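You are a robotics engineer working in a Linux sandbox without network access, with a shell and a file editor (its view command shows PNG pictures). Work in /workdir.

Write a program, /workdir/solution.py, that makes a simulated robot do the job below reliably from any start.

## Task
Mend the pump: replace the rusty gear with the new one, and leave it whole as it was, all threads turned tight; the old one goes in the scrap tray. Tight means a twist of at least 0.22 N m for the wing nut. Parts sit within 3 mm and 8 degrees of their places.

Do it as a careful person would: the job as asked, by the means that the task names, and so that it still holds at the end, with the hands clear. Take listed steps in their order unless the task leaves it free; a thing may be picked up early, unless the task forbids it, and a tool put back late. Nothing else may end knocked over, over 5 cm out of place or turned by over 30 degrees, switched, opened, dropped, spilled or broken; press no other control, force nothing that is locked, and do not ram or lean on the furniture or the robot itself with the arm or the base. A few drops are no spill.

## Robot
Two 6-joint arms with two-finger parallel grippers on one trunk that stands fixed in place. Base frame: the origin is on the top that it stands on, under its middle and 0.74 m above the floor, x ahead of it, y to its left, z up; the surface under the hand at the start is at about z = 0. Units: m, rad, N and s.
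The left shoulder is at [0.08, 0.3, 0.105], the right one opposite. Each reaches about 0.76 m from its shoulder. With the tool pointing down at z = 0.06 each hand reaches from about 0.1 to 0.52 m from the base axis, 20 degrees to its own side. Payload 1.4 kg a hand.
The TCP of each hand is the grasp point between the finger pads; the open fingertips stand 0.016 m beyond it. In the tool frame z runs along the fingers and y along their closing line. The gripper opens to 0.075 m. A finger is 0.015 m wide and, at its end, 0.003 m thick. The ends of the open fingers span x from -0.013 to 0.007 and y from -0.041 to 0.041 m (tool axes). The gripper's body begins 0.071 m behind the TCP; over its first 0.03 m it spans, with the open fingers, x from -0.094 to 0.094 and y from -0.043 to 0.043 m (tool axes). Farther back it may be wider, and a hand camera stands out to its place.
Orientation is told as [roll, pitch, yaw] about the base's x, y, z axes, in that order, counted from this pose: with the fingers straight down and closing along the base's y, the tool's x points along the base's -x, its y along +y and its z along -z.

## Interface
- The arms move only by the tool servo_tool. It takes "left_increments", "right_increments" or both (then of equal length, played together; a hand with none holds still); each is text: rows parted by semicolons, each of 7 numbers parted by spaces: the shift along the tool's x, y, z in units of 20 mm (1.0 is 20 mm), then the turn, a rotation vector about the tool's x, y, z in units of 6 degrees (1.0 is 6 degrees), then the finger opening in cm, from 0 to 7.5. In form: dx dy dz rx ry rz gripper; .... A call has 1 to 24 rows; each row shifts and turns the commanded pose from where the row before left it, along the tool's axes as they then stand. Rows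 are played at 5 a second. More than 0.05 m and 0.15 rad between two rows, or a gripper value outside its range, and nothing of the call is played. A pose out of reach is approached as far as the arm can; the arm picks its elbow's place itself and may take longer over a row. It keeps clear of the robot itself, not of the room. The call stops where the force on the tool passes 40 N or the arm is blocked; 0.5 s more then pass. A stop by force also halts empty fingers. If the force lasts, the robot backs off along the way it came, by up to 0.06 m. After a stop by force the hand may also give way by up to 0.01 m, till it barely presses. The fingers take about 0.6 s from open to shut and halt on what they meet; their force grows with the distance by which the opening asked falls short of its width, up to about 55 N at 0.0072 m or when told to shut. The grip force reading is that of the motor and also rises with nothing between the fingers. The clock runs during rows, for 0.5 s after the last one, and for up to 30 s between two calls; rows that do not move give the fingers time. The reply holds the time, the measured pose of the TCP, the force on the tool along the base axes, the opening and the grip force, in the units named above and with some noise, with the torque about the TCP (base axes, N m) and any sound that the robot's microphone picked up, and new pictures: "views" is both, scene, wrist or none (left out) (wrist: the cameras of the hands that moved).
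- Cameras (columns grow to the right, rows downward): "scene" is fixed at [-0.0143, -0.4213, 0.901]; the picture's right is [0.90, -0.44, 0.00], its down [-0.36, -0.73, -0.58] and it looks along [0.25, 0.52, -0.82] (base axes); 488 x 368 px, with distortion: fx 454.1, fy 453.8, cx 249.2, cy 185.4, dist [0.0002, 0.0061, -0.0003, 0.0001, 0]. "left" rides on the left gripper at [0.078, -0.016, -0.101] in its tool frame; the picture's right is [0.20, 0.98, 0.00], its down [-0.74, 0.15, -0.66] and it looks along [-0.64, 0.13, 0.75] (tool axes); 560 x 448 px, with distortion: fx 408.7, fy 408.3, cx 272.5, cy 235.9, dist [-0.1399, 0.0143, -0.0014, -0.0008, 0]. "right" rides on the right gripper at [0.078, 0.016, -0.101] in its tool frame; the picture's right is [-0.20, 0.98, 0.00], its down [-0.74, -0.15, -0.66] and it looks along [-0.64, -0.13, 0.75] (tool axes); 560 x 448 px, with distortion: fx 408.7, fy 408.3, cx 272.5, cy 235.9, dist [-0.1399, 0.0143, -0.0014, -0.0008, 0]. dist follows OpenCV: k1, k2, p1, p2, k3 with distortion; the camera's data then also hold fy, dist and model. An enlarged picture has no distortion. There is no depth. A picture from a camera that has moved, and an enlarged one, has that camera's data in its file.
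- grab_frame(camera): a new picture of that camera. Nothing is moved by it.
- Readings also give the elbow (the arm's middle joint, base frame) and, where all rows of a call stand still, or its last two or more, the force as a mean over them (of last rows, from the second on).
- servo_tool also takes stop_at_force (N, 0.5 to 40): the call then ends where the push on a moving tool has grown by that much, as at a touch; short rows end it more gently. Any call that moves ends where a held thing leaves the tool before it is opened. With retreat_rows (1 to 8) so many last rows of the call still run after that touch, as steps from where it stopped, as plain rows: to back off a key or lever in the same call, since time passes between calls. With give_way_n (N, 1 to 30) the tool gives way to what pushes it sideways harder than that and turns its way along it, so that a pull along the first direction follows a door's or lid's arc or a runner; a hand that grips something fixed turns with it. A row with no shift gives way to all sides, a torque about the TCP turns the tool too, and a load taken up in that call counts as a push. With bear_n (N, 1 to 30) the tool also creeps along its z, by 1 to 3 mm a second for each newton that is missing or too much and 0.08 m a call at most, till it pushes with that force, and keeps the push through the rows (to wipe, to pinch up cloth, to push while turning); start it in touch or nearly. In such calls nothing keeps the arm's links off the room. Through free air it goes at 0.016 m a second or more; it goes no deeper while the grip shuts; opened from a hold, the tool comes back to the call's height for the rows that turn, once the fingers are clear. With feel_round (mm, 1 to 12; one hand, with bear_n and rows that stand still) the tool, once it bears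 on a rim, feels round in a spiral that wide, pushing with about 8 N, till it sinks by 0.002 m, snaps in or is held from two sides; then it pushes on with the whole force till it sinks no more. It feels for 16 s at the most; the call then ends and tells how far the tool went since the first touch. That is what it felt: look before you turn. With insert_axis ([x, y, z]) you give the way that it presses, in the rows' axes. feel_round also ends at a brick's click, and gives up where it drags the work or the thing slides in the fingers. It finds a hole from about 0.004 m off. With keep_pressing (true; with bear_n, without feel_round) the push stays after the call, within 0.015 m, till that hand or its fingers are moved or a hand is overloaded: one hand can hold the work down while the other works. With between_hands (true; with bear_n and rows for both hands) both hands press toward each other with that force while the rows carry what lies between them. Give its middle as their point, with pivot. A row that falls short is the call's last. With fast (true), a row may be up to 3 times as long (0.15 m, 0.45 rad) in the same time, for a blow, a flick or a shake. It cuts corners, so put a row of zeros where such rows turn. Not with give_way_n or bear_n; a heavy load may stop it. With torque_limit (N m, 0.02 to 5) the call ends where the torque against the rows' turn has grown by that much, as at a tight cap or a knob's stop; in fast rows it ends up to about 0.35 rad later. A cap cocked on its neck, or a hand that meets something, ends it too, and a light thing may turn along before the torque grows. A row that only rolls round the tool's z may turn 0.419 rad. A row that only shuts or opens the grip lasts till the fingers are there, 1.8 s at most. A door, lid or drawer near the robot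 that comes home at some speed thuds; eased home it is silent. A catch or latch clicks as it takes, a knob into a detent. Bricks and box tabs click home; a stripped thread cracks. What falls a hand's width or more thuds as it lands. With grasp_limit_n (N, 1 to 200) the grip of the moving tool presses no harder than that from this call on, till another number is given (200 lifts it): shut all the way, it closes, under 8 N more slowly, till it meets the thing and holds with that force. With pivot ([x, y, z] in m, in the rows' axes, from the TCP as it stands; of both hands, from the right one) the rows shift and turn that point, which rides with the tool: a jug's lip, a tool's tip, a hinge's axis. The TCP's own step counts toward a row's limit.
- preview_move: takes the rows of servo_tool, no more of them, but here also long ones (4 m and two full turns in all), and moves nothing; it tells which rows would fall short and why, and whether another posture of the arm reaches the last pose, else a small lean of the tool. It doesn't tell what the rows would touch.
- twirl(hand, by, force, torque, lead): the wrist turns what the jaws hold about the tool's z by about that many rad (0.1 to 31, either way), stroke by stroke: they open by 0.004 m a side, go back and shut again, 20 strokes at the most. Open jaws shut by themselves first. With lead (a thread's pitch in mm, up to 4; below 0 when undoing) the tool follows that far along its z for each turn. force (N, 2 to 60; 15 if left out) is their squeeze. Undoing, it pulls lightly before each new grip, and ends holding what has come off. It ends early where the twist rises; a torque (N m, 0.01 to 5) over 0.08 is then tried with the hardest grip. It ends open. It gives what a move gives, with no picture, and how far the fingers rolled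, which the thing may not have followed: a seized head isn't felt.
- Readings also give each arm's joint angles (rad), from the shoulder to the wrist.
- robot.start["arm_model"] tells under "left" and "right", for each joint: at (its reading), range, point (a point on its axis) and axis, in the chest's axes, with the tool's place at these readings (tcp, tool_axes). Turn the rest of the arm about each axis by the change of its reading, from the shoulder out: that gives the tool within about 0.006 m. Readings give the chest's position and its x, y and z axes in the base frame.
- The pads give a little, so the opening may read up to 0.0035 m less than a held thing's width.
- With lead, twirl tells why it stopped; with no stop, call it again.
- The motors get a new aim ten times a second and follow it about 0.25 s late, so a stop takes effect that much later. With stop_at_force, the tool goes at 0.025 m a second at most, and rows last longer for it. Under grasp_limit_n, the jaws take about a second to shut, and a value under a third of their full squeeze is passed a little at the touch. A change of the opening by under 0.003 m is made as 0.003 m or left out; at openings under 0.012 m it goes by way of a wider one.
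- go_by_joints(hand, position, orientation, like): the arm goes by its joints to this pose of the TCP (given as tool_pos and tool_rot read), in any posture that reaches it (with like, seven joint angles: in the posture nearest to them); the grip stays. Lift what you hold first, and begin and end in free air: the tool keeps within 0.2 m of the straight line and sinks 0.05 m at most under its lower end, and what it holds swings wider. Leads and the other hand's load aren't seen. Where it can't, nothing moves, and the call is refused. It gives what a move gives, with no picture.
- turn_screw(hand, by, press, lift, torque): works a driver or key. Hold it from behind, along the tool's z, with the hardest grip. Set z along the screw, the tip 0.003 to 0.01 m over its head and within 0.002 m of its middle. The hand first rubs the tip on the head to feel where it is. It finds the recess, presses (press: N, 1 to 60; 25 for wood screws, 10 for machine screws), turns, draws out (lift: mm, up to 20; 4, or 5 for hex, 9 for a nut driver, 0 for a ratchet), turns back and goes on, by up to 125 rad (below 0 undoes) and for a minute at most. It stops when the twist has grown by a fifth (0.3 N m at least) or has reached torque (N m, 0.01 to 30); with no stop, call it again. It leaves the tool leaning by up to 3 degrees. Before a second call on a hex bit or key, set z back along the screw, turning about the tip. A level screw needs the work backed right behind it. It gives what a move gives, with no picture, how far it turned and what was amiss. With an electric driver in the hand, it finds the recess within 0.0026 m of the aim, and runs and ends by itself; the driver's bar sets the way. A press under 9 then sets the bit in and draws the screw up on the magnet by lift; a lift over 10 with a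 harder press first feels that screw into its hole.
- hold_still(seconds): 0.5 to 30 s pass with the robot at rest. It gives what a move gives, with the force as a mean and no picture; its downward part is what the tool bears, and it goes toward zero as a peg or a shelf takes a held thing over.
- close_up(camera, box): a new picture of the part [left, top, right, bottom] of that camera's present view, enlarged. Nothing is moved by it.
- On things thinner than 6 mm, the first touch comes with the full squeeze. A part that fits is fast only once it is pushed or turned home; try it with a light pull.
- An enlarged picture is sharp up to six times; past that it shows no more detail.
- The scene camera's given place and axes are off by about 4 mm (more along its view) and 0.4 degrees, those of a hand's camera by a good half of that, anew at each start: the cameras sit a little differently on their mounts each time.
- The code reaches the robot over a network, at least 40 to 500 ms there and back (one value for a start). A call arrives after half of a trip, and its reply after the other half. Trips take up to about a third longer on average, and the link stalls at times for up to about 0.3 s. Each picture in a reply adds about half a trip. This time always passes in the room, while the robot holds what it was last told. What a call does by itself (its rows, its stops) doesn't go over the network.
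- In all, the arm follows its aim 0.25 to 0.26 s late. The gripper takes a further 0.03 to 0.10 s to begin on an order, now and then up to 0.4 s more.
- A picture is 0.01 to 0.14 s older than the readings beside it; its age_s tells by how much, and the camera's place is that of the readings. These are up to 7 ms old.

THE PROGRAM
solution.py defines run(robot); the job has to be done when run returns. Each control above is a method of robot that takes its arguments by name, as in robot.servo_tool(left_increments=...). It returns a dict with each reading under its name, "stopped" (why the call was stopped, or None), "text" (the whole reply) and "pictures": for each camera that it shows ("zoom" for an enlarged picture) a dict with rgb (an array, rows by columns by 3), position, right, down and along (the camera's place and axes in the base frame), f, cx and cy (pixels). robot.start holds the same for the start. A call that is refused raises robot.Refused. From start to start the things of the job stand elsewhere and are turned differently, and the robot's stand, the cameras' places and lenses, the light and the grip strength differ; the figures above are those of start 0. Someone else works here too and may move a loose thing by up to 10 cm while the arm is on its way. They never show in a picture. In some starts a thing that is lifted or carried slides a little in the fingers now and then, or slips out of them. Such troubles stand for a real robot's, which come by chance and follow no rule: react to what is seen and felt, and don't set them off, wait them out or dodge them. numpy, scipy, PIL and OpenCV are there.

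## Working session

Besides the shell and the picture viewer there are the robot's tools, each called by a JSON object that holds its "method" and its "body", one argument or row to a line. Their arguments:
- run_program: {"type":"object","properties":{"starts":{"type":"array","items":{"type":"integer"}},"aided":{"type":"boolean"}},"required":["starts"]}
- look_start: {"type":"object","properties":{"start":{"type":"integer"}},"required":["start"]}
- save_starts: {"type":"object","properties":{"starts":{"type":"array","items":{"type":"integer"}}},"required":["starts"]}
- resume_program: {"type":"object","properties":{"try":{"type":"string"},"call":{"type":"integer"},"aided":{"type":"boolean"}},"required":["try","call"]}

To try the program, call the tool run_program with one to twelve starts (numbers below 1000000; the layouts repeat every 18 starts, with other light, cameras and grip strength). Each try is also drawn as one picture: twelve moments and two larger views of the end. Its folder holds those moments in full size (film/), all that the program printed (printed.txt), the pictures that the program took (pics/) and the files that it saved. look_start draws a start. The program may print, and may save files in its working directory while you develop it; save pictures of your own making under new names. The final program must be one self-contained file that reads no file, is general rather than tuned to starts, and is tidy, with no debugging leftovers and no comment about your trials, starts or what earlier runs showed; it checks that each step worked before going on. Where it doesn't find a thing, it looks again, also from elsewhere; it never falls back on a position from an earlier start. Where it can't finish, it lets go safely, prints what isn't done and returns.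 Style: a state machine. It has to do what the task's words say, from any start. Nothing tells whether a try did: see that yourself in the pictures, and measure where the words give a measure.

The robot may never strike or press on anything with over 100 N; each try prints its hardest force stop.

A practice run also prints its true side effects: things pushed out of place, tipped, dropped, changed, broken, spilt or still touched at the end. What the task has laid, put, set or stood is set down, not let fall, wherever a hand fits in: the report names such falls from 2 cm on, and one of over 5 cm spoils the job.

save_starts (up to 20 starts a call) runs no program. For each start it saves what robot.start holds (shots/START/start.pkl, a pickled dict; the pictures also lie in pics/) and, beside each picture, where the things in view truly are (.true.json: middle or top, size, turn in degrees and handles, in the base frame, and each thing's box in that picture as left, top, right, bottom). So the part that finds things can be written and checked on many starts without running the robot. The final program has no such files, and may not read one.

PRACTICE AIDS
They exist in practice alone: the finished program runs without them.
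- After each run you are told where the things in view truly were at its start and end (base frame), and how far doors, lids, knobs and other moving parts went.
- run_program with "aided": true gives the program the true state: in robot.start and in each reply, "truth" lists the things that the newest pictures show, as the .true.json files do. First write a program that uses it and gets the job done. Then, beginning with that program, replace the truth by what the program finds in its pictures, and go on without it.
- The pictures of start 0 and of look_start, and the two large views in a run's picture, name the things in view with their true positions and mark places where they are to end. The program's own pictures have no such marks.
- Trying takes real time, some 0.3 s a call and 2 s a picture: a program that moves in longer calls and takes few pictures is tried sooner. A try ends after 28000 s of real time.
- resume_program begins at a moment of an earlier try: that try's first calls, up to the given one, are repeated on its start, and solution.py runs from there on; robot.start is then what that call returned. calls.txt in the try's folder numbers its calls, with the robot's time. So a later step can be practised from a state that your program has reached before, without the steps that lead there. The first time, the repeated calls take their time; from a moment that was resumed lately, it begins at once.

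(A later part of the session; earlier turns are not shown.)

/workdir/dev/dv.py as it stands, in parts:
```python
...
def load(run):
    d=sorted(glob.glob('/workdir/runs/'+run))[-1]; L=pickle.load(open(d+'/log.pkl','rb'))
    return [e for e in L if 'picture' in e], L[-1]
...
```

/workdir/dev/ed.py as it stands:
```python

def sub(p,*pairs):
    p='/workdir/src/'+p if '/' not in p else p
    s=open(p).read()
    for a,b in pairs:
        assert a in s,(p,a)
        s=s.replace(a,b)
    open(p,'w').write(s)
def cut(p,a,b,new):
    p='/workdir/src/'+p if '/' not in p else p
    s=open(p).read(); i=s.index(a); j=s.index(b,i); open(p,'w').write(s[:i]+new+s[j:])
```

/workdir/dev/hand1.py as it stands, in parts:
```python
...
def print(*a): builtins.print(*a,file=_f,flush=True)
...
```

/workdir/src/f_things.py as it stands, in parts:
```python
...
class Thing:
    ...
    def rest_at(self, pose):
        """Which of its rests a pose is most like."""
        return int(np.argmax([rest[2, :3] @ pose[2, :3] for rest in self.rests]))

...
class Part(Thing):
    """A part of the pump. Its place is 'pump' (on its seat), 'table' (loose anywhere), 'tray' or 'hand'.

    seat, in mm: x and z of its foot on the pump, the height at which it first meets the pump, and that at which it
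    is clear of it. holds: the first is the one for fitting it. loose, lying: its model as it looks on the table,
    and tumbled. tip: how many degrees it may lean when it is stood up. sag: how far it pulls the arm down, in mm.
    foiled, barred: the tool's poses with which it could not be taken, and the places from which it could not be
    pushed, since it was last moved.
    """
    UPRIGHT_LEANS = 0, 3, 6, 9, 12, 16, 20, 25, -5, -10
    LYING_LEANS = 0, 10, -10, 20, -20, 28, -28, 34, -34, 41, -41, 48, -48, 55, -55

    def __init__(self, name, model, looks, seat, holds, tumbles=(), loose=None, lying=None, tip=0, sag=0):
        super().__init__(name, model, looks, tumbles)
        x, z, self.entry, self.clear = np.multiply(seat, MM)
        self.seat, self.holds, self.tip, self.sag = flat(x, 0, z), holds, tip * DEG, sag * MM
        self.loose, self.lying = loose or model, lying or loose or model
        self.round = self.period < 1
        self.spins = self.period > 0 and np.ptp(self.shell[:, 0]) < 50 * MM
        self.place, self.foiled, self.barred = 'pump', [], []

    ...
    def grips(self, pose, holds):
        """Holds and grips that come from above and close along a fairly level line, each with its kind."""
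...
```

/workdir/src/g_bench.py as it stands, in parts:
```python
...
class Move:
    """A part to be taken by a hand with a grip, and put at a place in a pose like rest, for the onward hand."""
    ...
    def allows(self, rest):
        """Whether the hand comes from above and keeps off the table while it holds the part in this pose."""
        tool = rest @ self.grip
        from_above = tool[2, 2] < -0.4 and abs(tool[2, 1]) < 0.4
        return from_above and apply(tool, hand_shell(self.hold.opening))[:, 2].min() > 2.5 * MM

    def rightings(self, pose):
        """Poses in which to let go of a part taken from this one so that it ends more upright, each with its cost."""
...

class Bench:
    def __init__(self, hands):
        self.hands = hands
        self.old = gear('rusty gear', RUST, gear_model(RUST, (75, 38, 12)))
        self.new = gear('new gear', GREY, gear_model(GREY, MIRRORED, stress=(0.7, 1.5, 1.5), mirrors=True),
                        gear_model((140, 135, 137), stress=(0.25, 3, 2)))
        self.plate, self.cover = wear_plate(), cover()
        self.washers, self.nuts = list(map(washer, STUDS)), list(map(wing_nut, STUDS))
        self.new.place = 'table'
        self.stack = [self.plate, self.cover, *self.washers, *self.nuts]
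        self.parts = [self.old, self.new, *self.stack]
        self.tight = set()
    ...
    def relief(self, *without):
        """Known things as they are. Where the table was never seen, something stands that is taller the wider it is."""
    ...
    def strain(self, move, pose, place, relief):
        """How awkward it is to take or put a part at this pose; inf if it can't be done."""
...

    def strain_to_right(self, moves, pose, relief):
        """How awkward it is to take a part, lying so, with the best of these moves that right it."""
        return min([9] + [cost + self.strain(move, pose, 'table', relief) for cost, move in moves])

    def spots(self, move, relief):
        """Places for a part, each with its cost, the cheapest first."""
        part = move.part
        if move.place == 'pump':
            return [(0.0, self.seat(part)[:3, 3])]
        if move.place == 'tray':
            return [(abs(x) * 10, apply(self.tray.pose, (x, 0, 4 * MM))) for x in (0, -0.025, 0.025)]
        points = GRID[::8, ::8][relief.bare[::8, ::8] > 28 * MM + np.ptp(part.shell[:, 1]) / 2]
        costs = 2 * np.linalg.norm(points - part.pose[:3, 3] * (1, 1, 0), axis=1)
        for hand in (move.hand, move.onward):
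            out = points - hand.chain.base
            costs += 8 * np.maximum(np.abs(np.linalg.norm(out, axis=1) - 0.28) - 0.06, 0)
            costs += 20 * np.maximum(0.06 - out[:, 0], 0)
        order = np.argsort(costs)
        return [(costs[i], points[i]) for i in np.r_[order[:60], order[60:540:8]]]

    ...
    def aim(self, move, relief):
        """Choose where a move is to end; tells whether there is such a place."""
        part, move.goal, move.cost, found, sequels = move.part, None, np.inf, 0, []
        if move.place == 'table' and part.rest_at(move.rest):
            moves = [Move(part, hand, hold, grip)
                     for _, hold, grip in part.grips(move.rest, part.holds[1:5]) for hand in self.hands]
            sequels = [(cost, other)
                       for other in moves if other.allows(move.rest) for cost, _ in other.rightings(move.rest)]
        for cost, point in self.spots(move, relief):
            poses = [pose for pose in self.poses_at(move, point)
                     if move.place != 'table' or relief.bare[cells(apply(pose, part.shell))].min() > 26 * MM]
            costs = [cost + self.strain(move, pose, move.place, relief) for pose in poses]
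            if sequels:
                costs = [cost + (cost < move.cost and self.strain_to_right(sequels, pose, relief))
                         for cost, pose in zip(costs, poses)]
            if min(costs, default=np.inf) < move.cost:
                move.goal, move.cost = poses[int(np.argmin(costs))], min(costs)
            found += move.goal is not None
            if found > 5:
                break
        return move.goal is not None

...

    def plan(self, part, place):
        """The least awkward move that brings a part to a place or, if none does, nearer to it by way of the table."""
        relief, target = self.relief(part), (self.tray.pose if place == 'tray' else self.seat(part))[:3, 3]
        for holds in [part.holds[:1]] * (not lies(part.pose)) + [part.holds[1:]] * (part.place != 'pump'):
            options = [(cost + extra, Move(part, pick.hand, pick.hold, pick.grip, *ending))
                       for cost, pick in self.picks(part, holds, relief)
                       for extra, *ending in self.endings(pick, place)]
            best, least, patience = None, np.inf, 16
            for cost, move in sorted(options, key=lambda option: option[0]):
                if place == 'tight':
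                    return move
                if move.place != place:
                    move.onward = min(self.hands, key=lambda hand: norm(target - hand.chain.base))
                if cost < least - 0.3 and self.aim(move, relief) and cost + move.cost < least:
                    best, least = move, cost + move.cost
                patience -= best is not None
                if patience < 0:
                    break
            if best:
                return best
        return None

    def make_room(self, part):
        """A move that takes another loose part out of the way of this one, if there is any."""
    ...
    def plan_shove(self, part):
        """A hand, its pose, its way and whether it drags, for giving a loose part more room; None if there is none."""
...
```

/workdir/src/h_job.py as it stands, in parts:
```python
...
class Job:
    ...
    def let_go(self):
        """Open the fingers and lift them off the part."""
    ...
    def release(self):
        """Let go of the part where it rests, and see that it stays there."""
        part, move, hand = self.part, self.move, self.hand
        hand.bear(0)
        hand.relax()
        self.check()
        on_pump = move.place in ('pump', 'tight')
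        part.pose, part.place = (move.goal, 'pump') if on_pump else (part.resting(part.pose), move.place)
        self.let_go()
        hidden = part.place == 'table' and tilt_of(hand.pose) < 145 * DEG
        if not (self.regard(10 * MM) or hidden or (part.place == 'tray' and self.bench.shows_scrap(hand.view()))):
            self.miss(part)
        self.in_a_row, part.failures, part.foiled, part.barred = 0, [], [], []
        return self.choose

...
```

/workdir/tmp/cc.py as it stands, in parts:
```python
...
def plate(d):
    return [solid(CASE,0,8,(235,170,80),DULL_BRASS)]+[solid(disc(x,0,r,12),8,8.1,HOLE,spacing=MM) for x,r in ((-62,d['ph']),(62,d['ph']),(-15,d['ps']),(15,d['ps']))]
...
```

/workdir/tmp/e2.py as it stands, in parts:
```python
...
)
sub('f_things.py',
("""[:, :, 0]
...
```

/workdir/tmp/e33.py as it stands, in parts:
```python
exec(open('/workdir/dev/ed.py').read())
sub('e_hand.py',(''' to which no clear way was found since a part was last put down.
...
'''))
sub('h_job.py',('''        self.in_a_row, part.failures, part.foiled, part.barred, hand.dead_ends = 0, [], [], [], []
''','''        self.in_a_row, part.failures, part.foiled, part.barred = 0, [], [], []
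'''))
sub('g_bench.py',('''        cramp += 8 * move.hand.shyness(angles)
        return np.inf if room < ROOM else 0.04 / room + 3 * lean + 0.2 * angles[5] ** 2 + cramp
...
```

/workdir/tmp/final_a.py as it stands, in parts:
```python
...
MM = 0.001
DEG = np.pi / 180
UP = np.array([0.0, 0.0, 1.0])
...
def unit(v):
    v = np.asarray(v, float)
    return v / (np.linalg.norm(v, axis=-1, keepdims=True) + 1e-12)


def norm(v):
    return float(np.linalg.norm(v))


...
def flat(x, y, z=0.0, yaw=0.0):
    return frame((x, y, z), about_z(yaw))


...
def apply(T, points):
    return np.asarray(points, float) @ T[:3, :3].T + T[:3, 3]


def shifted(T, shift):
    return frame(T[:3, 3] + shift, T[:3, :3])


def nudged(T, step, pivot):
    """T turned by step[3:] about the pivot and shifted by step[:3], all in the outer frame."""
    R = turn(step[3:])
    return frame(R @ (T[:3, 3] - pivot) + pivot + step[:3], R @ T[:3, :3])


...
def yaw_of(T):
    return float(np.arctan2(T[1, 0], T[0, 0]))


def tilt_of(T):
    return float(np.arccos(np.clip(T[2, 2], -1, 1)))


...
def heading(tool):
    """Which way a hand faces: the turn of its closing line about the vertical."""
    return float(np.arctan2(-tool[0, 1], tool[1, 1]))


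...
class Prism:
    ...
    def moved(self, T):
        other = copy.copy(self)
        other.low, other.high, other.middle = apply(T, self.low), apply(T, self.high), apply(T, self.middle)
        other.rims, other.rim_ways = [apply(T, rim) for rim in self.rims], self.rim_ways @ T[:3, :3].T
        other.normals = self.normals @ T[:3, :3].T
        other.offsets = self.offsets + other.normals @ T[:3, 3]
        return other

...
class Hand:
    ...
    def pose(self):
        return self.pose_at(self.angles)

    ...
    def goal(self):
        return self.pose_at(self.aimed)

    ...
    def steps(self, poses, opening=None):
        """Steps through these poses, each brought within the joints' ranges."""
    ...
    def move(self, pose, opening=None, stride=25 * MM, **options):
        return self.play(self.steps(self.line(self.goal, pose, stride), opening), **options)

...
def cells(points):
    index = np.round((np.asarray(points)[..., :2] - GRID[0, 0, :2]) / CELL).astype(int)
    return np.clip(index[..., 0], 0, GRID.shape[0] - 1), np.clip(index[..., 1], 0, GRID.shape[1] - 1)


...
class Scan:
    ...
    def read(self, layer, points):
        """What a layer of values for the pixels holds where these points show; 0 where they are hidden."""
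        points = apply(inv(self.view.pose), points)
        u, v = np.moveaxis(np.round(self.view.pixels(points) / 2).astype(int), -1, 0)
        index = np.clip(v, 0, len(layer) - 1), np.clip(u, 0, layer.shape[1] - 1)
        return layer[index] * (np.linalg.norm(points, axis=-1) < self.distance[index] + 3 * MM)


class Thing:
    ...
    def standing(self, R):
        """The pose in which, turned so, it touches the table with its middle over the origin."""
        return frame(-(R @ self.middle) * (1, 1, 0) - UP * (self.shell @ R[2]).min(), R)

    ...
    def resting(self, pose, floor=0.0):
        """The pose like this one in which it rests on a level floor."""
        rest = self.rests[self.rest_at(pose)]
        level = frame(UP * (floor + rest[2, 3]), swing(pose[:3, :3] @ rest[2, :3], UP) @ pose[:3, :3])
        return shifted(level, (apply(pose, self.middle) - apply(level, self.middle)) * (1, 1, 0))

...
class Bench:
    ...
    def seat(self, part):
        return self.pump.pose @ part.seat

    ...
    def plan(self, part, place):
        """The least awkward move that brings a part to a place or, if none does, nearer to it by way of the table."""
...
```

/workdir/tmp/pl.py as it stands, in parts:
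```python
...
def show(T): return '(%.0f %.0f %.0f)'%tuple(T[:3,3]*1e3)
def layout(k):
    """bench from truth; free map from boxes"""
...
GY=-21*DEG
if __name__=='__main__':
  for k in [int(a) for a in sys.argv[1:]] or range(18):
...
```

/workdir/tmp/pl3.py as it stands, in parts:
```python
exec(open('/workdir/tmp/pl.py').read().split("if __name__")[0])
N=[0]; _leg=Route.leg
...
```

View /workdir/runs/035_start414/film.png

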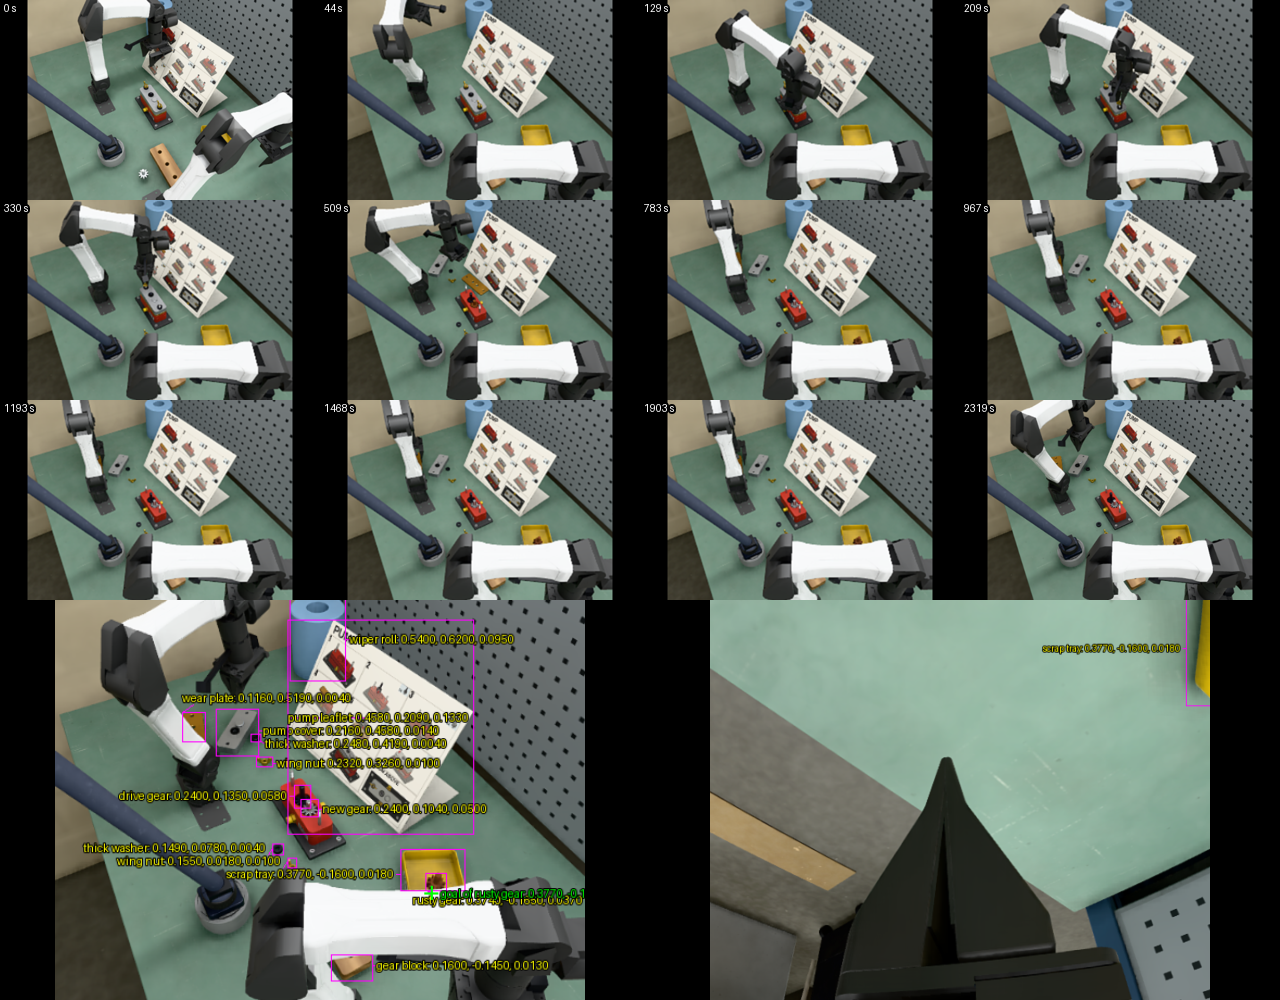

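```bash
cd /workdir; ls runs/035_start414/pics | wc -l; cat runs/035_start414/pics/$(ls runs/035_start414/pics | grep json | tail -1); echo; python3 - <<'EOF'
import json,glob,numpy as np
fs=sorted(glob.glob('runs/035_start414/pics/*.json'),key=lambda f:int(f.split('/')[-1].split('_')[0]))
for f in fs[60:260]:
    d=json.load(open(f)); p=d.get('position'); 
    print(f.split('/')[-1][:-5],p and (np.array(p)*1e3).round().astype(int),end=' | ')
EOF
```

```text
910
{"position": [0.1198, 0.4433, 0.1207], "right": [-0.9995, 0.0174, -0.0255], "down": [-0.0031, 0.7658, 0.643], "along": [0.0306, 0.6428, -0.7655], "f": 408.7, "cx": 272.5, "cy": 235.9, "fy": 408.3, "dist": [-0.1399, 0.0143, -0.0014, -0.0008, 0], "model": "radial", "age_s": 0.053}
223_right [221   3 186] | 229_right [219   7 158] | 234_right [220   6 206] | 236_right [ 277 -185  188] | 237_right [ 267 -191  187] | 245_right [ 270 -189  168] | 248_left [ -39 -130  249] | 249_left [ -17 -152  195] | 254_left [  -9 -153  168] | 259_left [  -8 -155  192] | 261_left [166 134 233] | 266_left [167 135 210] | 272_left [166 137 213] | 276_left [347 156 165] | 283_left [140 266 269] | 284_left [203 174 279] | 285_left [190 368 273] | 288_left [338 157 162] | 295_left [152 267 269] | 296_left [218 176 278] | 298_left [197 369 268] | 299_left [302 262 143] | 310_left [160 298 272] | 312_left [250 230 280] | 313_left [176 409 274] | 315_left [328 272 204] | 316_left [323 295 150] | 319_left [321 296 121] | 322_left [321 297 148] | 323_left [129 478 156] | 331_left [131 477 156] | 332_left [114 414 203] | 333_left [119 436 150] | 338_left [118 438 120] | 342_left [118 440 151] | 343_left [119 439 153] | 349_left [118 437 145] | 350_left [112 415 200] | 351_left [116 435 146] | 355_left [119 439 120] | 360_left [120 439 150] | 361_left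 [120 439 150] | 366_left [118 437 144] | 367_left [113 417 202] | 368_left [118 438 150] | 371_left [118 438 120] | 376_left [119 441 150] | 377_left [120 441 150] | 382_left [118 438 143] | 383_left [112 414 199] | 385_left [117 438 148] | 388_left [118 438 121] | 392_left [118 439 149] | 393_left [118 440 148] | 398_left [119 440 144] | 399_left [113 416 204] | 400_left [119 438 152] | 405_left [119 441 120] | 410_left [120 443 152] | 411_left [119 442 152] | 417_left [118 436 145] | 418_left [113 411 199] | 419_left [118 434 148] | 423_left [118 437 121] | 428_left [120 440 150] | 429_left [120 443 151] | 434_left [118 440 144] | 435_left [111 416 201] | 436_left [118 438 151] | 441_left [119 439 120] | 444_left [119 439 152] | 445_left [119 439 152] | 451_left [118 438 145] | 452_left [112 413 201] | 453_left [118 437 149] | 459_left [119 439 120] | 462_left [119 440 148] | 463_left [119 439 152] | 468_left [119 438 142] | 469_left [113 416 199] | 470_left [117 438 147] | 475_left [120 440 121] | 480_left [120 444 150] | 481_left [119 445 149] | 487_left [118 440 144] | 488_left [112 417 202] | 489_left [116 439 150] | 493_left [119 440 120] | 495_left [120 441 148] | 496_left [120 441 149] | 501_left [120 438 144] | 502_left [113 415 204] | 503_left [118 437 153] | 506_left [119 440 120] | 511_left [119 440 149] | 512_left [119 440 149] | 517_left [118 436 144] | 518_left [112 414 201] | 520_left [118 436 149] | 524_left [118 438 120] | 526_left [119 439 147] | 527_left [118 440 147] | 533_left [119 439 144] | 534_left [114 416 198] | 535_left [118 441 148] | 540_left [118 440 120] | 544_left [119 443 148] | 545_left [119 440 153] | 551_left [117 437 144] | 552_left [110 412 198] | 553_left [115 436 145] | 557_left [117 438 120] | 560_left [119 439 148] | 561_left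 [120 440 148] | 566_left [119 438 143] | 567_left [114 416 200] | 568_left [120 440 149] | 571_left [118 439 120] | 575_left [119 443 150] | 576_left [119 442 150] | 582_left [118 440 144] | 583_left [114 417 205] | 584_left [119 440 153] | 587_left [119 441 120] | 589_left [118 445 149] | 590_left [118 442 148] | 596_left [119 438 144] | 597_left [113 414 199] | 598_left [118 437 147] | 602_left [118 440 120] | 605_left [119 440 148] | 606_left [119 440 148] | 611_left [119 439 144] | 612_left [113 414 202] | 613_left [118 439 150] | 618_left [119 440 120] | 623_left [120 439 151] | 624_left [119 440 155] | 629_left [118 436 144] | 630_left [111 413 198] | 631_left [117 436 147] | 634_left [117 436 120] | 640_left [119 439 149] | 641_left [118 440 149] | 647_left [118 439 144] | 648_left [112 417 199] | 649_left [117 439 146] | 653_left [118 440 120] | 657_left [119 441 148] | 658_left [119 441 149] | 663_left [118 436 144] | 664_left [112 411 202] | 665_left [118 436 150] | 670_left [118 438 120] | 672_left [119 439 149] | 673_left [119 439 149] | 678_left [118 438 146] | 679_left [113 416 201] | 681_left [118 439 149] | 685_left [119 441 120] | 689_left [120 440 149] | 690_left [118 438 153] | 696_left [118 438 145] | 697_left [112 415 196] | 698_left [118 437 145] | 703_left [121 438 120] | 706_left [121 442 150] | 707_left [121 442 150] | 712_left [118 438 144] | 713_left [111 414 200] | 714_left [117 439 149] | 718_left [118 440 120] | 721_left [120 440 148] | 722_left [120 440 148] | 728_left [118 437 144] | 729_left [113 416 203] | 730_left [119 437 152] | 733_left [119 439 122] | 737_left [121 440 148] | 738_left [121 440 148] | 743_left [119 441 144] | 744_left [112 418 201] | 745_left [118 441 149] | 748_left [118 439 121] | 752_left [120 442 150] | 753_left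 [119 442 150] | 758_left [119 439 144] | 759_left [112 415 201] | 760_left [117 437 150] | 765_left [119 439 120] | 768_left [119 437 149] | 769_left [119 438 153] | 776_left [118 438 144] | 777_left [113 418 196] | 778_left [118 440 144] | 783_left [118 439 120] | 786_left [120 442 148] | 787_left [120 442 149] | 793_left [118 438 148] | 794_left [112 415 200] | 
```

```bash
cd /workdir; export OMP_NUM_THREADS=1; sed -n 1,30p tmp/pl.py | cut -c1-260; cat > tmp/p18.py <<'EOF'
exec(open('/workdir/tmp/pl.py').read().split("if __name__")[0])
def state(yaw):
    B,tt=layout(0)
    B.old.place='tray'; B.old.pose=flat(.374,-.165,.004); B.new.place='pump'; B.new.pose=B.seat(B.new)
    for p,(x,y,a) in zip(B.stack,[(116,519,yaw),(216,458,45),(248,419,0),(149,78,0),(232,326,152),(155,18,-89)]):
        p.pose=flat(x*MM,y*MM,0,a*DEG); p.place='table'
    return B
if __name__=='__main__':
  for yaw in (-106,74):
    B=state(yaw); p=B.plate; print('pump yaw',yaw_of(B.pump.pose)/DEG,show(B.pump.pose))
    for k in range(5):
        t=time.time(); m=B.plan(p,'pump')
        print(yaw,m and (m.hand.side,m.place,p.holds.index(m.hold),show(m.goal),round(yaw_of(m.goal)/DEG),round(heading(m.goal@m.grip)/DEG),round(m.cost,1)),'%.1fs'%(time.time()-t),flush=True)
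        if not m or m.place=='pump': break
        p.pose=m.goal
        if hasattr(p,'visited'): p.visited.append(m.goal[:3,3])
EOF
python3 tmp/p18.py
```

```text
exec(open('/workdir/dev/dv.py').read())
class Fake:
    def __init__(s,start): s.start=start
def show(T): return '(%.0f %.0f %.0f)'%tuple(T[:3,3]*1e3)
def layout(k):
    """bench from truth; free map from boxes"""
    S=pickle.load(open(f'shots/{k}/start.pkl','rb')); tt={}
    for f in glob.glob(f'shots/{k}/pics/*.true.json'):
        for t in json.load(open(f))['things']: tt[t['name']]=t
    hands=[Hand(Fake(S),s) for s in ('right','left')]; B=Bench(hands)
    for h in hands: h.errors[:]=0
    c=tt['pump cover']; B.pump.pose=flat(*c['centre'][:2],0,c['yaw']*DEG)
    for p in B.parts: p.pose=B.seat(p)
    G={0:(.066,-.141),1:(.252,.019),2:(.305,-.041),3:(.186,.187),4:(.161,.139),5:(.172,.055),6:(.435,.035),7:(.163,.101),8:(.22,.186),9:(.348,.054),10:(.175,.214),11:(.202,-.006),12:(.37,-.225),13:(.429,.023),14:(.297,-.082),15:(.093,.064),16:(.105,.079),17:(.
    B.new.pose=flat(*G,0,.3)
    if k==2:
        B.new.pose=flat(*G,0,GY)@B.new.rests[1]
    t=tt['scrap tray']; B.tray.pose=flat(*t['centre'][:2],0,t['yaw']*DEG)
    t=tt['pump leaflet']; B.leaflet.pose=flat(*t['centre'][:2],0,t['yaw']*DEG)
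    others=[([solid(box(-t['size'][0]*500,t['size'][0]*500,-t['size'][1]*500,t['size'][1]*500),0,10,BLACK)],flat(*t['centre'][:2],0,t['yaw']*DEG)) for n,t in tt.items() if n in('pump leaflet','gear block','wiper roll')]
    others+=[([solid(box(-35,35,-100,100),0,10,BLACK)],flat(.06,y,0)) for y in (-.3,.3)]
    B.free=(heights_of(others)==0)&(GRID[...,0]>-.06)&(abs(GRID[...,1])<.6)
    return B,tt
GY=-21*DEG
if __name__=='__main__':
  for k in [int(a) for a in sys.argv[1:]] or range(18):
    B,tt=layout(k); out=[]; t0=time.time()
    for part,place in [(p,'table') for p in B.stack[::-1]]+[(B.old,'tray'),(B.new,'pump')]+[(p,'pump') for p in B.stack]:
        for n in range(4):
            m=B.plan(part,place)
pump yaw -90.0 (240 120 0)
-106 ('left', 'table', 0, '(120 500 0)', -142, 38, np.float64(0.7)) 0.2s
-106 ('left', 'table', 0, '(120 500 0)', -142, 38, np.float64(0.7)) 0.1s
-106 ('left', 'table', 0, '(120 500 0)', -142, 38, np.float64(0.7)) 0.1s
-106 ('left', 'table', 0, '(120 500 0)', -142, 38, np.float64(0.7)) 0.1s
-106 ('left', 'table', 0, '(120 500 0)', -142, 38, np.float64(0.7)) 0.1s
pump yaw -90.0 (240 120 0)
74 ('left', 'pump', 0, '(240 120 55)', -90, -90, np.float64(2.8)) 0.1s
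```

```bash
cd /workdir; export OMP_NUM_THREADS=1; cp -r src src_bak10; python3 - <<'EOF'
exec(open('/workdir/dev/ed.py').read())
cut('g_bench.py',"    def strain_to_right(","    def spots(",'''    def sequels(self, move, relief):
        """Moves, each with its cost, that may follow one to the table: those that right the part, or else fit it.

        There are none to look out for if the part can be fitted with the grip that it is put down with.
        """
        part, seat = move.part, self.seat(move.part)
        if part.rest_at(move.rest):
            moves = [Move(part, hand, hold, grip)
                     for _, hold, grip in part.grips(move.rest, part.holds[1:5]) for hand in self.hands]
            return [(cost, other)
                    for other in moves if other.allows(move.rest) for cost, _ in other.rightings(move.rest)]
        if part.round or part.spins or (move.hold is part.holds[0] and self.strain(move, seat, 'pump', relief) < np.inf):
            return []
        moves = [Move(part, hand, hold, grip)
                 for _, hold, grip in list(part.grips(seat, part.holds[:1]))[::2] for hand in self.hands]
        return [(0, other) for other in moves if self.strain(other, seat, 'pump', relief) < np.inf]

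    def strain_to_go_on(self, sequels, pose, relief):
        """How awkward it is to take a part from this pose with the best of these sequels."""
        return min([self.DEAD_END] + [cost + self.strain(move, pose, 'table', relief) for cost, move in sequels])

''')
sub('g_bench.py',
("""        part, move.goal, move.cost, found, sequels = move.part, None, np.inf, 0, []
        if move.place == 'table' and part.rest_at(move.rest):
            moves = [Move(part, hand, hold, grip)
                     for _, hold, grip in part.grips(move.rest, part.holds[1:5]) for hand in self.hands]
            sequels = [(cost, other)
                       for other in moves if other.allows(move.rest) for cost, _ in other.rightings(move.rest)]
""","""        part, move.goal, move.cost, found = move.part, None, np.inf, 0
        sequels = self.sequels(move, relief) if move.place == 'table' else []
"""),
("self.strain_to_right(sequels","self.strain_to_go_on(sequels"),
("""            if found > 5:
""","""            if found > (5 if move.cost < self.DEAD_END or part.rest_at(move.rest) else 20):
"""),
("""class Bench:
""","""class Bench:
    DEAD_END = 9

"""),
("""        order = np.argsort(costs)
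""","""        for place in part.visited:
            costs += 1.5 * (np.linalg.norm(points - place, axis=1) < 50 * MM)
        order = np.argsort(costs)
"""))
sub('f_things.py',
("""    pushed, since it was last moved.
""","""    pushed, since it was last moved. visited: the places on the table where it was put down.
"""),
("self.place, self.foiled, self.barred = 'pump', [], []","self.place, self.foiled, self.barred, self.visited = 'pump', [], [], []"))
sub('h_job.py',
("""        self.let_go()
        hidden = part""","""        part.visited += [part.pose[:3, 3] * (1, 1, 0)] * (part.place == 'table')
        self.let_go()
        hidden = part"""))
EOF
awk 'length>120' src/*.py; python3 tmp/p18.py
```

```text
        if part.round or part.spins or (move.hold is part.holds[0] and self.strain(move, seat, 'pump', relief) < np.inf):
pump yaw -90.0 (240 120 0)
-106 ('left', 'table', 0, '(120 540 0)', 1, -179, np.float64(2.0)) 0.2s
-106 ('left', 'pump', 0, '(240 120 55)', -90, -90, np.float64(2.8)) 0.1s
pump yaw -90.0 (240 120 0)
74 ('left', 'pump', 0, '(240 120 55)', -90, -90, np.float64(2.8)) 0.1s
```

```bash
cd /workdir; export OMP_NUM_THREADS=1; python3 - <<'EOF'
exec(open('/workdir/dev/ed.py').read())
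sub('g_bench.py',
("""        if part.round or part.spins or (move.hold is part.holds[0] and self.strain(move, seat, 'pump', relief) < np.inf):
            return []
""","""        fits = move.hold is part.holds[0] and self.strain(move, seat, 'pump', relief) < np.inf
        if fits or part.round or part.spins:
            return []
"""))
EOF
cat > tmp/p19.py <<'EOF'
exec(open('/workdir/tmp/pl.py').read().split("if __name__")[0])
seed=int(sys.argv[1]); T=float(sys.argv[2]); rng=np.random.default_rng(seed); t0=time.time(); n=0; hist=collections.Counter()
while time.time()-t0<T:
    k=int(rng.integers(18)); B,tt=layout(k); B.new.pose=B.new.standing(np.eye(3))@np.eye(4) if False else B.new.pose
    for p in B.stack[::-1]:
        m=B.plan(p,'table'); p.pose,p.place=m.goal,'table'; p.visited.append(m.goal[:3,3])
    B.old.place='tray'; B.old.pose=shifted(B.tray.pose,UP*.004)
    for p in [B.new]+B.stack:
        for rep in range(3 if p in (B.plate,B.cover) else 1):
            home=p.pose; rel=B.relief(p); p.place='table'
            for _ in range(200):
                c=(home if rng.random()<.5 else B.pump.pose)[:2,3]+rng.normal(size=2)*.09
                rest=p.rests[rng.integers(len(p.rests))] if rng.random()<.4 else p.rests[0]
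                pose=flat(*c,0,rng.uniform(0,7))@rest
                if rel.bare[cells(apply(pose,p.shell))].min()>4*MM: break
            p.pose=pose; steps=[]; t=time.time(); p.visited=p.visited[:1]
            for s in range(8):
                m=B.plan(p,'pump')
                if m is None:
                    m2=B.make_room(p)
                    if m2: m2.part.pose=m2.goal; steps.append('room'); continue
                    sh=B.plan_shove(p)
                    if not sh: steps.append('NONE'); break
                    p.pose=shifted(p.pose,sh[2]*.8); steps.append('push'); continue
                if m.place=='pump': steps.append('ok'); break
                p.pose=p.resting(m.goal); p.visited.append(p.pose[:3,3]*(1,1,0)); steps.append('%s%s%.0f/%.1f'%(m.hand.side[0],show(m.goal),yaw_of(m.goal)/DEG,m.cost))
            hist[p.name,len(steps) if steps[-1]=='ok' else 'X']+=1
            if len(steps)>3 or steps[-1]!='ok' or time.time()-t>25: print(k,p.name,show(pose),'T%.0f y%.0f'%(tilt_of(pose)/DEG,yaw_of(pose)/DEG),steps,'%.0fs'%(time.time()-t),flush=True)
            p.pose=home
        p.pose,p.place=B.seat(p),'pump'
print(sorted(hist.items(),key=str))
EOF
(python3 tmp/p19.py 1 330 > tmp/o1.txt 2>&1 &) ; python3 tmp/p19.py 2 330 > tmp/o2.txt 2>&1; sleep 20; cat tmp/o1.txt tmp/o2.txt
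```

```text
1 new gear (273 82 65) T180 y-162 ['l(240 20 65)-75/6.2', 'l(129 72 31)-112/6.4', 'l(248 232 17)-14/4.7', 'r(120 160 0)176/5.6', 'ok'] 48s
1 cover (229 244 28) T90 y116 ['l(254 412 28)-153/0.7', 'l(272 471 28)-144/0.5', 'l(210 489 28)-132/0.4', 'l(154 512 28)-152/0.5', 'l(257 533 28)-167/0.6', 'l(312 511 28)-142/0.5', 'l(333 472 28)-150/0.5', 'l(314 432 28)-155/0.5'] 8s
1 cover (271 268 75) T90 y26 ['l(328 369 75)-53/3.6', 'l(320 420 0)-155/3.1', 'ok'] 27s
1 cover (230 269 28) T90 y-113 ['l(266 388 28)-153/0.6', 'l(268 429 28)-145/0.4', 'l(269 470 28)-138/0.4', 'l(230 450 28)-135/0.4', 'l(231 492 28)-129/0.4', 'l(192 493 28)-121/0.4', 'l(148 509 28)-145/0.5', 'l(264 527 28)-165/0.6'] 10s
0 cover (177 432 75) T90 y30 ['l(151 510 75)133/3.5', 'l(200 520 0)168/4.2', 'ok'] 35s
0 wing nut (170 276 0) T0 y31 ['NONE'] 22s
14 cover (156 -5 28) T90 y133 ['l(275 393 28)-160/1.1', 'l(293 452 28)-150/0.4', 'l(231 470 28)-138/0.4', 'l(168 507 28)-121/0.5', 'l(216 533 28)-161/0.5', 'l(271 510 28)-138/0.5', 'l(312 511 28)-142/0.5', 'l(354 472 28)-152/0.5'] 8s
14 cover (628 67 0) T0 y85 ['NONE'] 38s
9 new gear (375 116 31) T114 y-46 ['push', 'push', 'l(351 69 17)-161/4.5', 'l(360 440 0)-32/4.3', 'ok'] 4s
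9 cover (277 326 28) T90 y56 ['l(286 388 28)24/0.5', 'l(287 429 28)32/0.4', 'l(289 470 28)39/0.4', 'l(250 491 28)48/0.5', 'l(211 472 28)52/0.4', 'l(172 494 28)63/0.5', 'l(140 527 28)2/0.7', 'l(264 527 28)15/0.7'] 14s
[(('cover', 'X'), 5), (('cover', 1), 3), (('cover', 2), 7), (('cover', 3), 3), (('new gear', 1), 3), (('new gear', 3), 1), (('new gear', 5), 2), (('washer', 1), 10), (('washer', 2), 2), (('wear plate', 1), 11), (('wear plate', 2), 5), (('wear plate', 3), 2), (('wing nut', 'X'), 1), (('wing nut', 1), 2), (('wing nut', 2), 5), (('wing nut', 3), 4)]
15 wing nut (405 76 0) T0 y93 ['push', 'push', 'push', 'push', 'ok'] 11s
6 cover (222 163 28) T90 y-39 ['l(279 333 28)5/0.7', 'l(296 393 28)18/0.4', 'l(314 452 28)28/0.5', 'l(252 451 28)35/0.4', 'l(230 509 28)48/0.4', 'l(271 510 28)42/0.5', 'l(319 533 28)5/0.5', 'l(355 433 28)22/0.6'] 7s
17 cover (246 406 75) T90 y153 ['l(254 412 75)117/3.1', 'l(300 440 0)140/4.2', 'ok'] 28s
4 new gear (430 41 65) T180 y-162 ['l(200 140 65)-137/8.1', 'l(235 171 31)-138/7.3', 'l(228 390 17)159/3.4', 'l(280 460 0)19/4.3', 'ok'] 47s
4 wing nut (264 225 11) T118 y57 ['push', 'push', 'r(127 41 5)-80/3.4', 'ok'] 4s
[(('cover', 'X'), 1), (('cover', 1), 12), (('cover', 2), 12), (('cover', 3), 11), (('new gear', 1), 11), (('new gear', 5), 1), (('washer', 1), 19), (('washer', 2), 4), (('washer', 3), 1), (('wear plate', 1), 28), (('wear plate', 2), 8), (('wing nut', 1), 12), (('wing nut', 2), 8), (('wing nut', 3), 2), (('wing nut', 4), 1), (('wing nut', 5), 1)]
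```

```bash
cd /workdir; export OMP_NUM_THREADS=1; python3 - <<'EOF'
exec(open('/workdir/dev/ed.py').read())
sub('g_bench.py',
("""        There are none to look out for if the part can be fitted with the grip that it is put down with.
""","""        None if the part can be fitted with the grip that it is put down with, or however it is turned.
"""),
("""        if fits or part.round or part.spins:
            return []
""","""        if fits or part.round or part.spins:
            return None
"""),
("if move.place == 'table' else []","if move.place == 'table' else None"),
("            if sequels:\n","            if sequels is not None:\n"),
("""                if cost < least - 0.3 and self.aim(move, relief) and cost + move.cost < least:
                    best, least = move, cost + move.cost
""","""                if cost < least - 0.3 and self.aim(move, relief) and cost + move.cost < least:
                    if move.place == place or not self.futile(move):
                        best, least = move, cost + move.cost
"""),
("""    def plan(self, part, place):
""","""    def futile(self, move):
        \"\"\"Whether a move only takes a part from where it was put down to another place from which it can't go on.\"\"\"
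        part = move.part
        was_put = any(norm((part.pose[:3, 3] - place)[:2]) < 20 * MM for place in part.visited[-1:])
        return was_put and move.cost > self.DEAD_END and part.rest_at(move.rest) == part.rest_at(part.pose)

    def plan(self, part, place):
"""))
EOF
awk 'length>120' src/*.py; grep -n "def rest_at" -A6 src/f_things.py; cat > tmp/p20.py <<'EOF'
exec(open('/workdir/tmp/p18.py').read().split("if __name__=='__main__':\n  for yaw")[0])
for r in (3,4,5):
  B=state(74); B.plate.pose,B.plate.place=B.seat(B.plate),'pump'; p=B.cover; p.pose=flat(.22,.47,0,.5)@p.rests[r]
  for k in range(4):
    t=time.time(); m=B.plan(p,'pump')
    print(r,m and (m.hand.side,m.place,p.holds.index(m.hold),show(m.goal),p.rest_at(m.goal),round(m.cost,1)),'%.1fs'%(time.time()-t),flush=True)
    if not m:
        s=B.plan_shove(p); print('  shove',show(p.pose),p.pose[:3,2],s and (s[0].side,show(s[1]),s[2],s[3]),'%.1fs'%(time.time()-t)); break
    if m.place=='pump': break
    p.pose=p.resting(m.goal); p.visited.append(p.pose[:3,3]*(1,1,0))
EOF
python3 tmp/p20.py
```

```text
99:    def rest_at(self, pose):
100-        """Which of its rests a pose is most like."""
101-        return int(np.argmax([rest[2, :3] @ pose[2, :3] for rest in self.rests]))
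102-
103-    def resting(self, pose, floor=0.0):
104-        """The pose like this one in which it rests on a level floor."""
105-        rest = self.rests[self.rest_at(pose)]
3 ('left', 'table', 7, '(211 472 28)', 3, np.float64(9.4)) 0.2s
3 None 0.2s
  shove (211 472 28) [-0.7894  0.6139  0.    ] ('left', '(223 466 55)', array([-0.0346,  0.02  ,  0.    ]), False) 0.8s
4 ('left', 'table', 8, '(189 488 28)', 4, np.float64(9.4)) 0.2s
4 None 0.2s
  shove (189 488 28) [ 0.7894 -0.6139  0.    ] ('left', '(223 467 55)', array([-0.0346,  0.02  ,  0.    ]), False) 0.9s
5 ('left', 'table', 3, '(167 503 75)', 1, np.float64(7.4)) 7.8s
5 ('left', 'table', 3, '(219 500 8)', 0, np.float64(4.8)) 0.5s
5 ('left', 'pump', 0, '(240 120 63)', 0, np.float64(1.6)) 0.1s
```

```bash
cd /workdir; export OMP_NUM_THREADS=1; python3 - <<'EOF'
s=open('/workdir/tmp/p19.py').read()
s=s.replace("p.pose=shifted(p.pose,sh[2]*.8); steps.append('push'); continue","""p.pose=shifted(p.pose,sh[2]*.8); steps.append('push')
                    if sh[1][2,3]>.04 and not sh[3]: p.pose=p.resting(nudged(p.pose,np.r_[0,0,0,np.cross(UP,unit(sh[2]))*np.pi/2],p.pose[:3,3]*(1,1,0))); steps[-1]='tip'
                    continue""").replace("len(steps)>3 or","len(steps)>4 or").replace("t>25","t>50")
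open('/workdir/tmp/p19.py','w').write(s)
EOF
(python3 tmp/pl3.py 0 2 5 9 12 13 16 > tmp/o1.txt 2>&1; python3 tmp/p19.py 3 200 >> tmp/o1.txt 2>&1 ) & python3 tmp/p19.py 1 400 > tmp/o2.txt 2>&1; sleep 15; cut -c1-400 tmp/o1.txt; cat tmp/o2.txt
```

```text
0 49s route 39s max 15.7 rows 874 
2 43s route 28s max 2.6 rows 855 new g>pu* | new g>pu*
5 30s route 18s max 2.4 rows 714 
9 25s route 16s max 2.1 rows 646 
12 25s route 16s max 1.3 rows 833 
13 27s route 15s max 1.5 rows 684 
16 33s route 21s max 1.8 rows 714 
1 new gear (273 82 65) T180 y-162 ['l(240 20 65)-75/6.2', 'l(129 72 31)-112/6.4', 'l(248 232 17)-14/4.7', 'r(120 160 0)176/5.6', 'ok'] 35s
0 wing nut (170 276 0) T0 y31 ['NONE'] 17s
14 cover (628 67 0) T0 y85 ['NONE'] 26s
9 new gear (375 116 31) T114 y-46 ['push', 'push', 'l(351 69 17)-161/4.5', 'l(360 440 0)-32/4.3', 'ok'] 5s
9 new gear (386 23 65) T180 y-175 ['l(340 120 65)-86/7.3', 'l(309 525 31)-29/6.9', 'l(291 549 17)-75/3.1', 'l(220 520 0)147/3.3', 'ok'] 21s
10 cover (206 265 28) T90 y-51 ['l(266 388 28)27/9.6', 'room', 'room', 'room', 'room', 'room', 'room', 'room'] 6s
9 wing nut (370 162 0) T0 y8 ['l(360 160 0)15/0.7', 'l(340 100 0)39/0.7', 'l(340 220 0)24/0.9', 'l(300 320 0)115/0.6', 'ok'] 2s
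[(('cover', 'X'), 2), (('cover', 1), 7), (('cover', 2), 17), (('cover', 3), 10), (('new gear', 1), 6), (('new gear', 3), 3), (('new gear', 5), 3), (('washer', 1), 19), (('washer', 2), 4), (('washer', 3), 1), (('wear plate', 1), 23), (('wear plate', 2), 11), (('wear plate', 3), 2), (('wing nut', 'X'), 1), (('wing nut', 1), 6), (('wing nut', 2), 9), (('wing nut', 3), 6), (('wing nut', 4), 1), (('wing nut', 5), 1)]
```

```bash
cd /workdir && ls src tmp | head -100 && wc -l src/*.py && cat dev/mk.sh dev/ed.py
```

```text
src:
a_geom.py
b_fit.py
c_models.py
d_arm.py
e_hand.py
f_things.py
g_bench.py
h_job.py

tmp:
a.png
b.png
body.py
body2.py
body3.py
ca.pkl
ca.py
cc.py
cg.py
cl.py
cn.py
cn2.py
cw.py
d.py
dr0.py
dr1.pkl
dr1.py
dr2.py
dr3.py
drops.pkl
dump.py
e.py
e1.py
e10.py
e11.py
e2.py
e3.py
e30.py
e31.py
e32.py
e33.py
e4.py
e5.py
e6.py
e7.py
e8.py
e9.py
ends034.png
err.pkl
err.py
err2.py
err3.py
err4.py
f1.py
f2.py
ff.py
final.py
final_a.py
fing.py
fj.py
fric.py
fs1.py
fs2.py
fs3.py
gd.pkl
gd.py
gr.py
gv.py
gv2.py
ih.py
ih0.pkl
ih1.pkl
ihs.py
ins.py
l.txt
leaf.pkl
lf.py
lib13.py
m.png
m.py
m0.png
m1.png
m1.py
maps.pkl
nh1.py
nh2.py
nh3.py
nh4.py
ns.py
o.png
o.py
o1.txt
o2.txt
op.py
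ops.py
p10.py
p11.py
p12.py
p13.py
   124 src/a_geom.py
   265 src/b_fit.py
   156 src/c_models.py
    77 src/d_arm.py
   258 src/e_hand.py
   344 src/f_things.py
   502 src/g_bench.py
   612 src/h_job.py
  2338 total
#!/bin/sh
cd /workdir; cat src/[a-y]_*.py dev/dbg.py "$@" > solution.py; python3 -m py_compile solution.py

def sub(p,*pairs):
    p='/workdir/src/'+p if '/' not in p else p
    s=open(p).read()
    for a,b in pairs:
        assert a in s,(p,a)
        s=s.replace(a,b)
    open(p,'w').write(s)
def cut(p,a,b,new):
    p='/workdir/src/'+p if '/' not in p else p
    s=open(p).read(); i=s.index(a); j=s.index(b,i); open(p,'w').write(s[:i]+new+s[j:])
```

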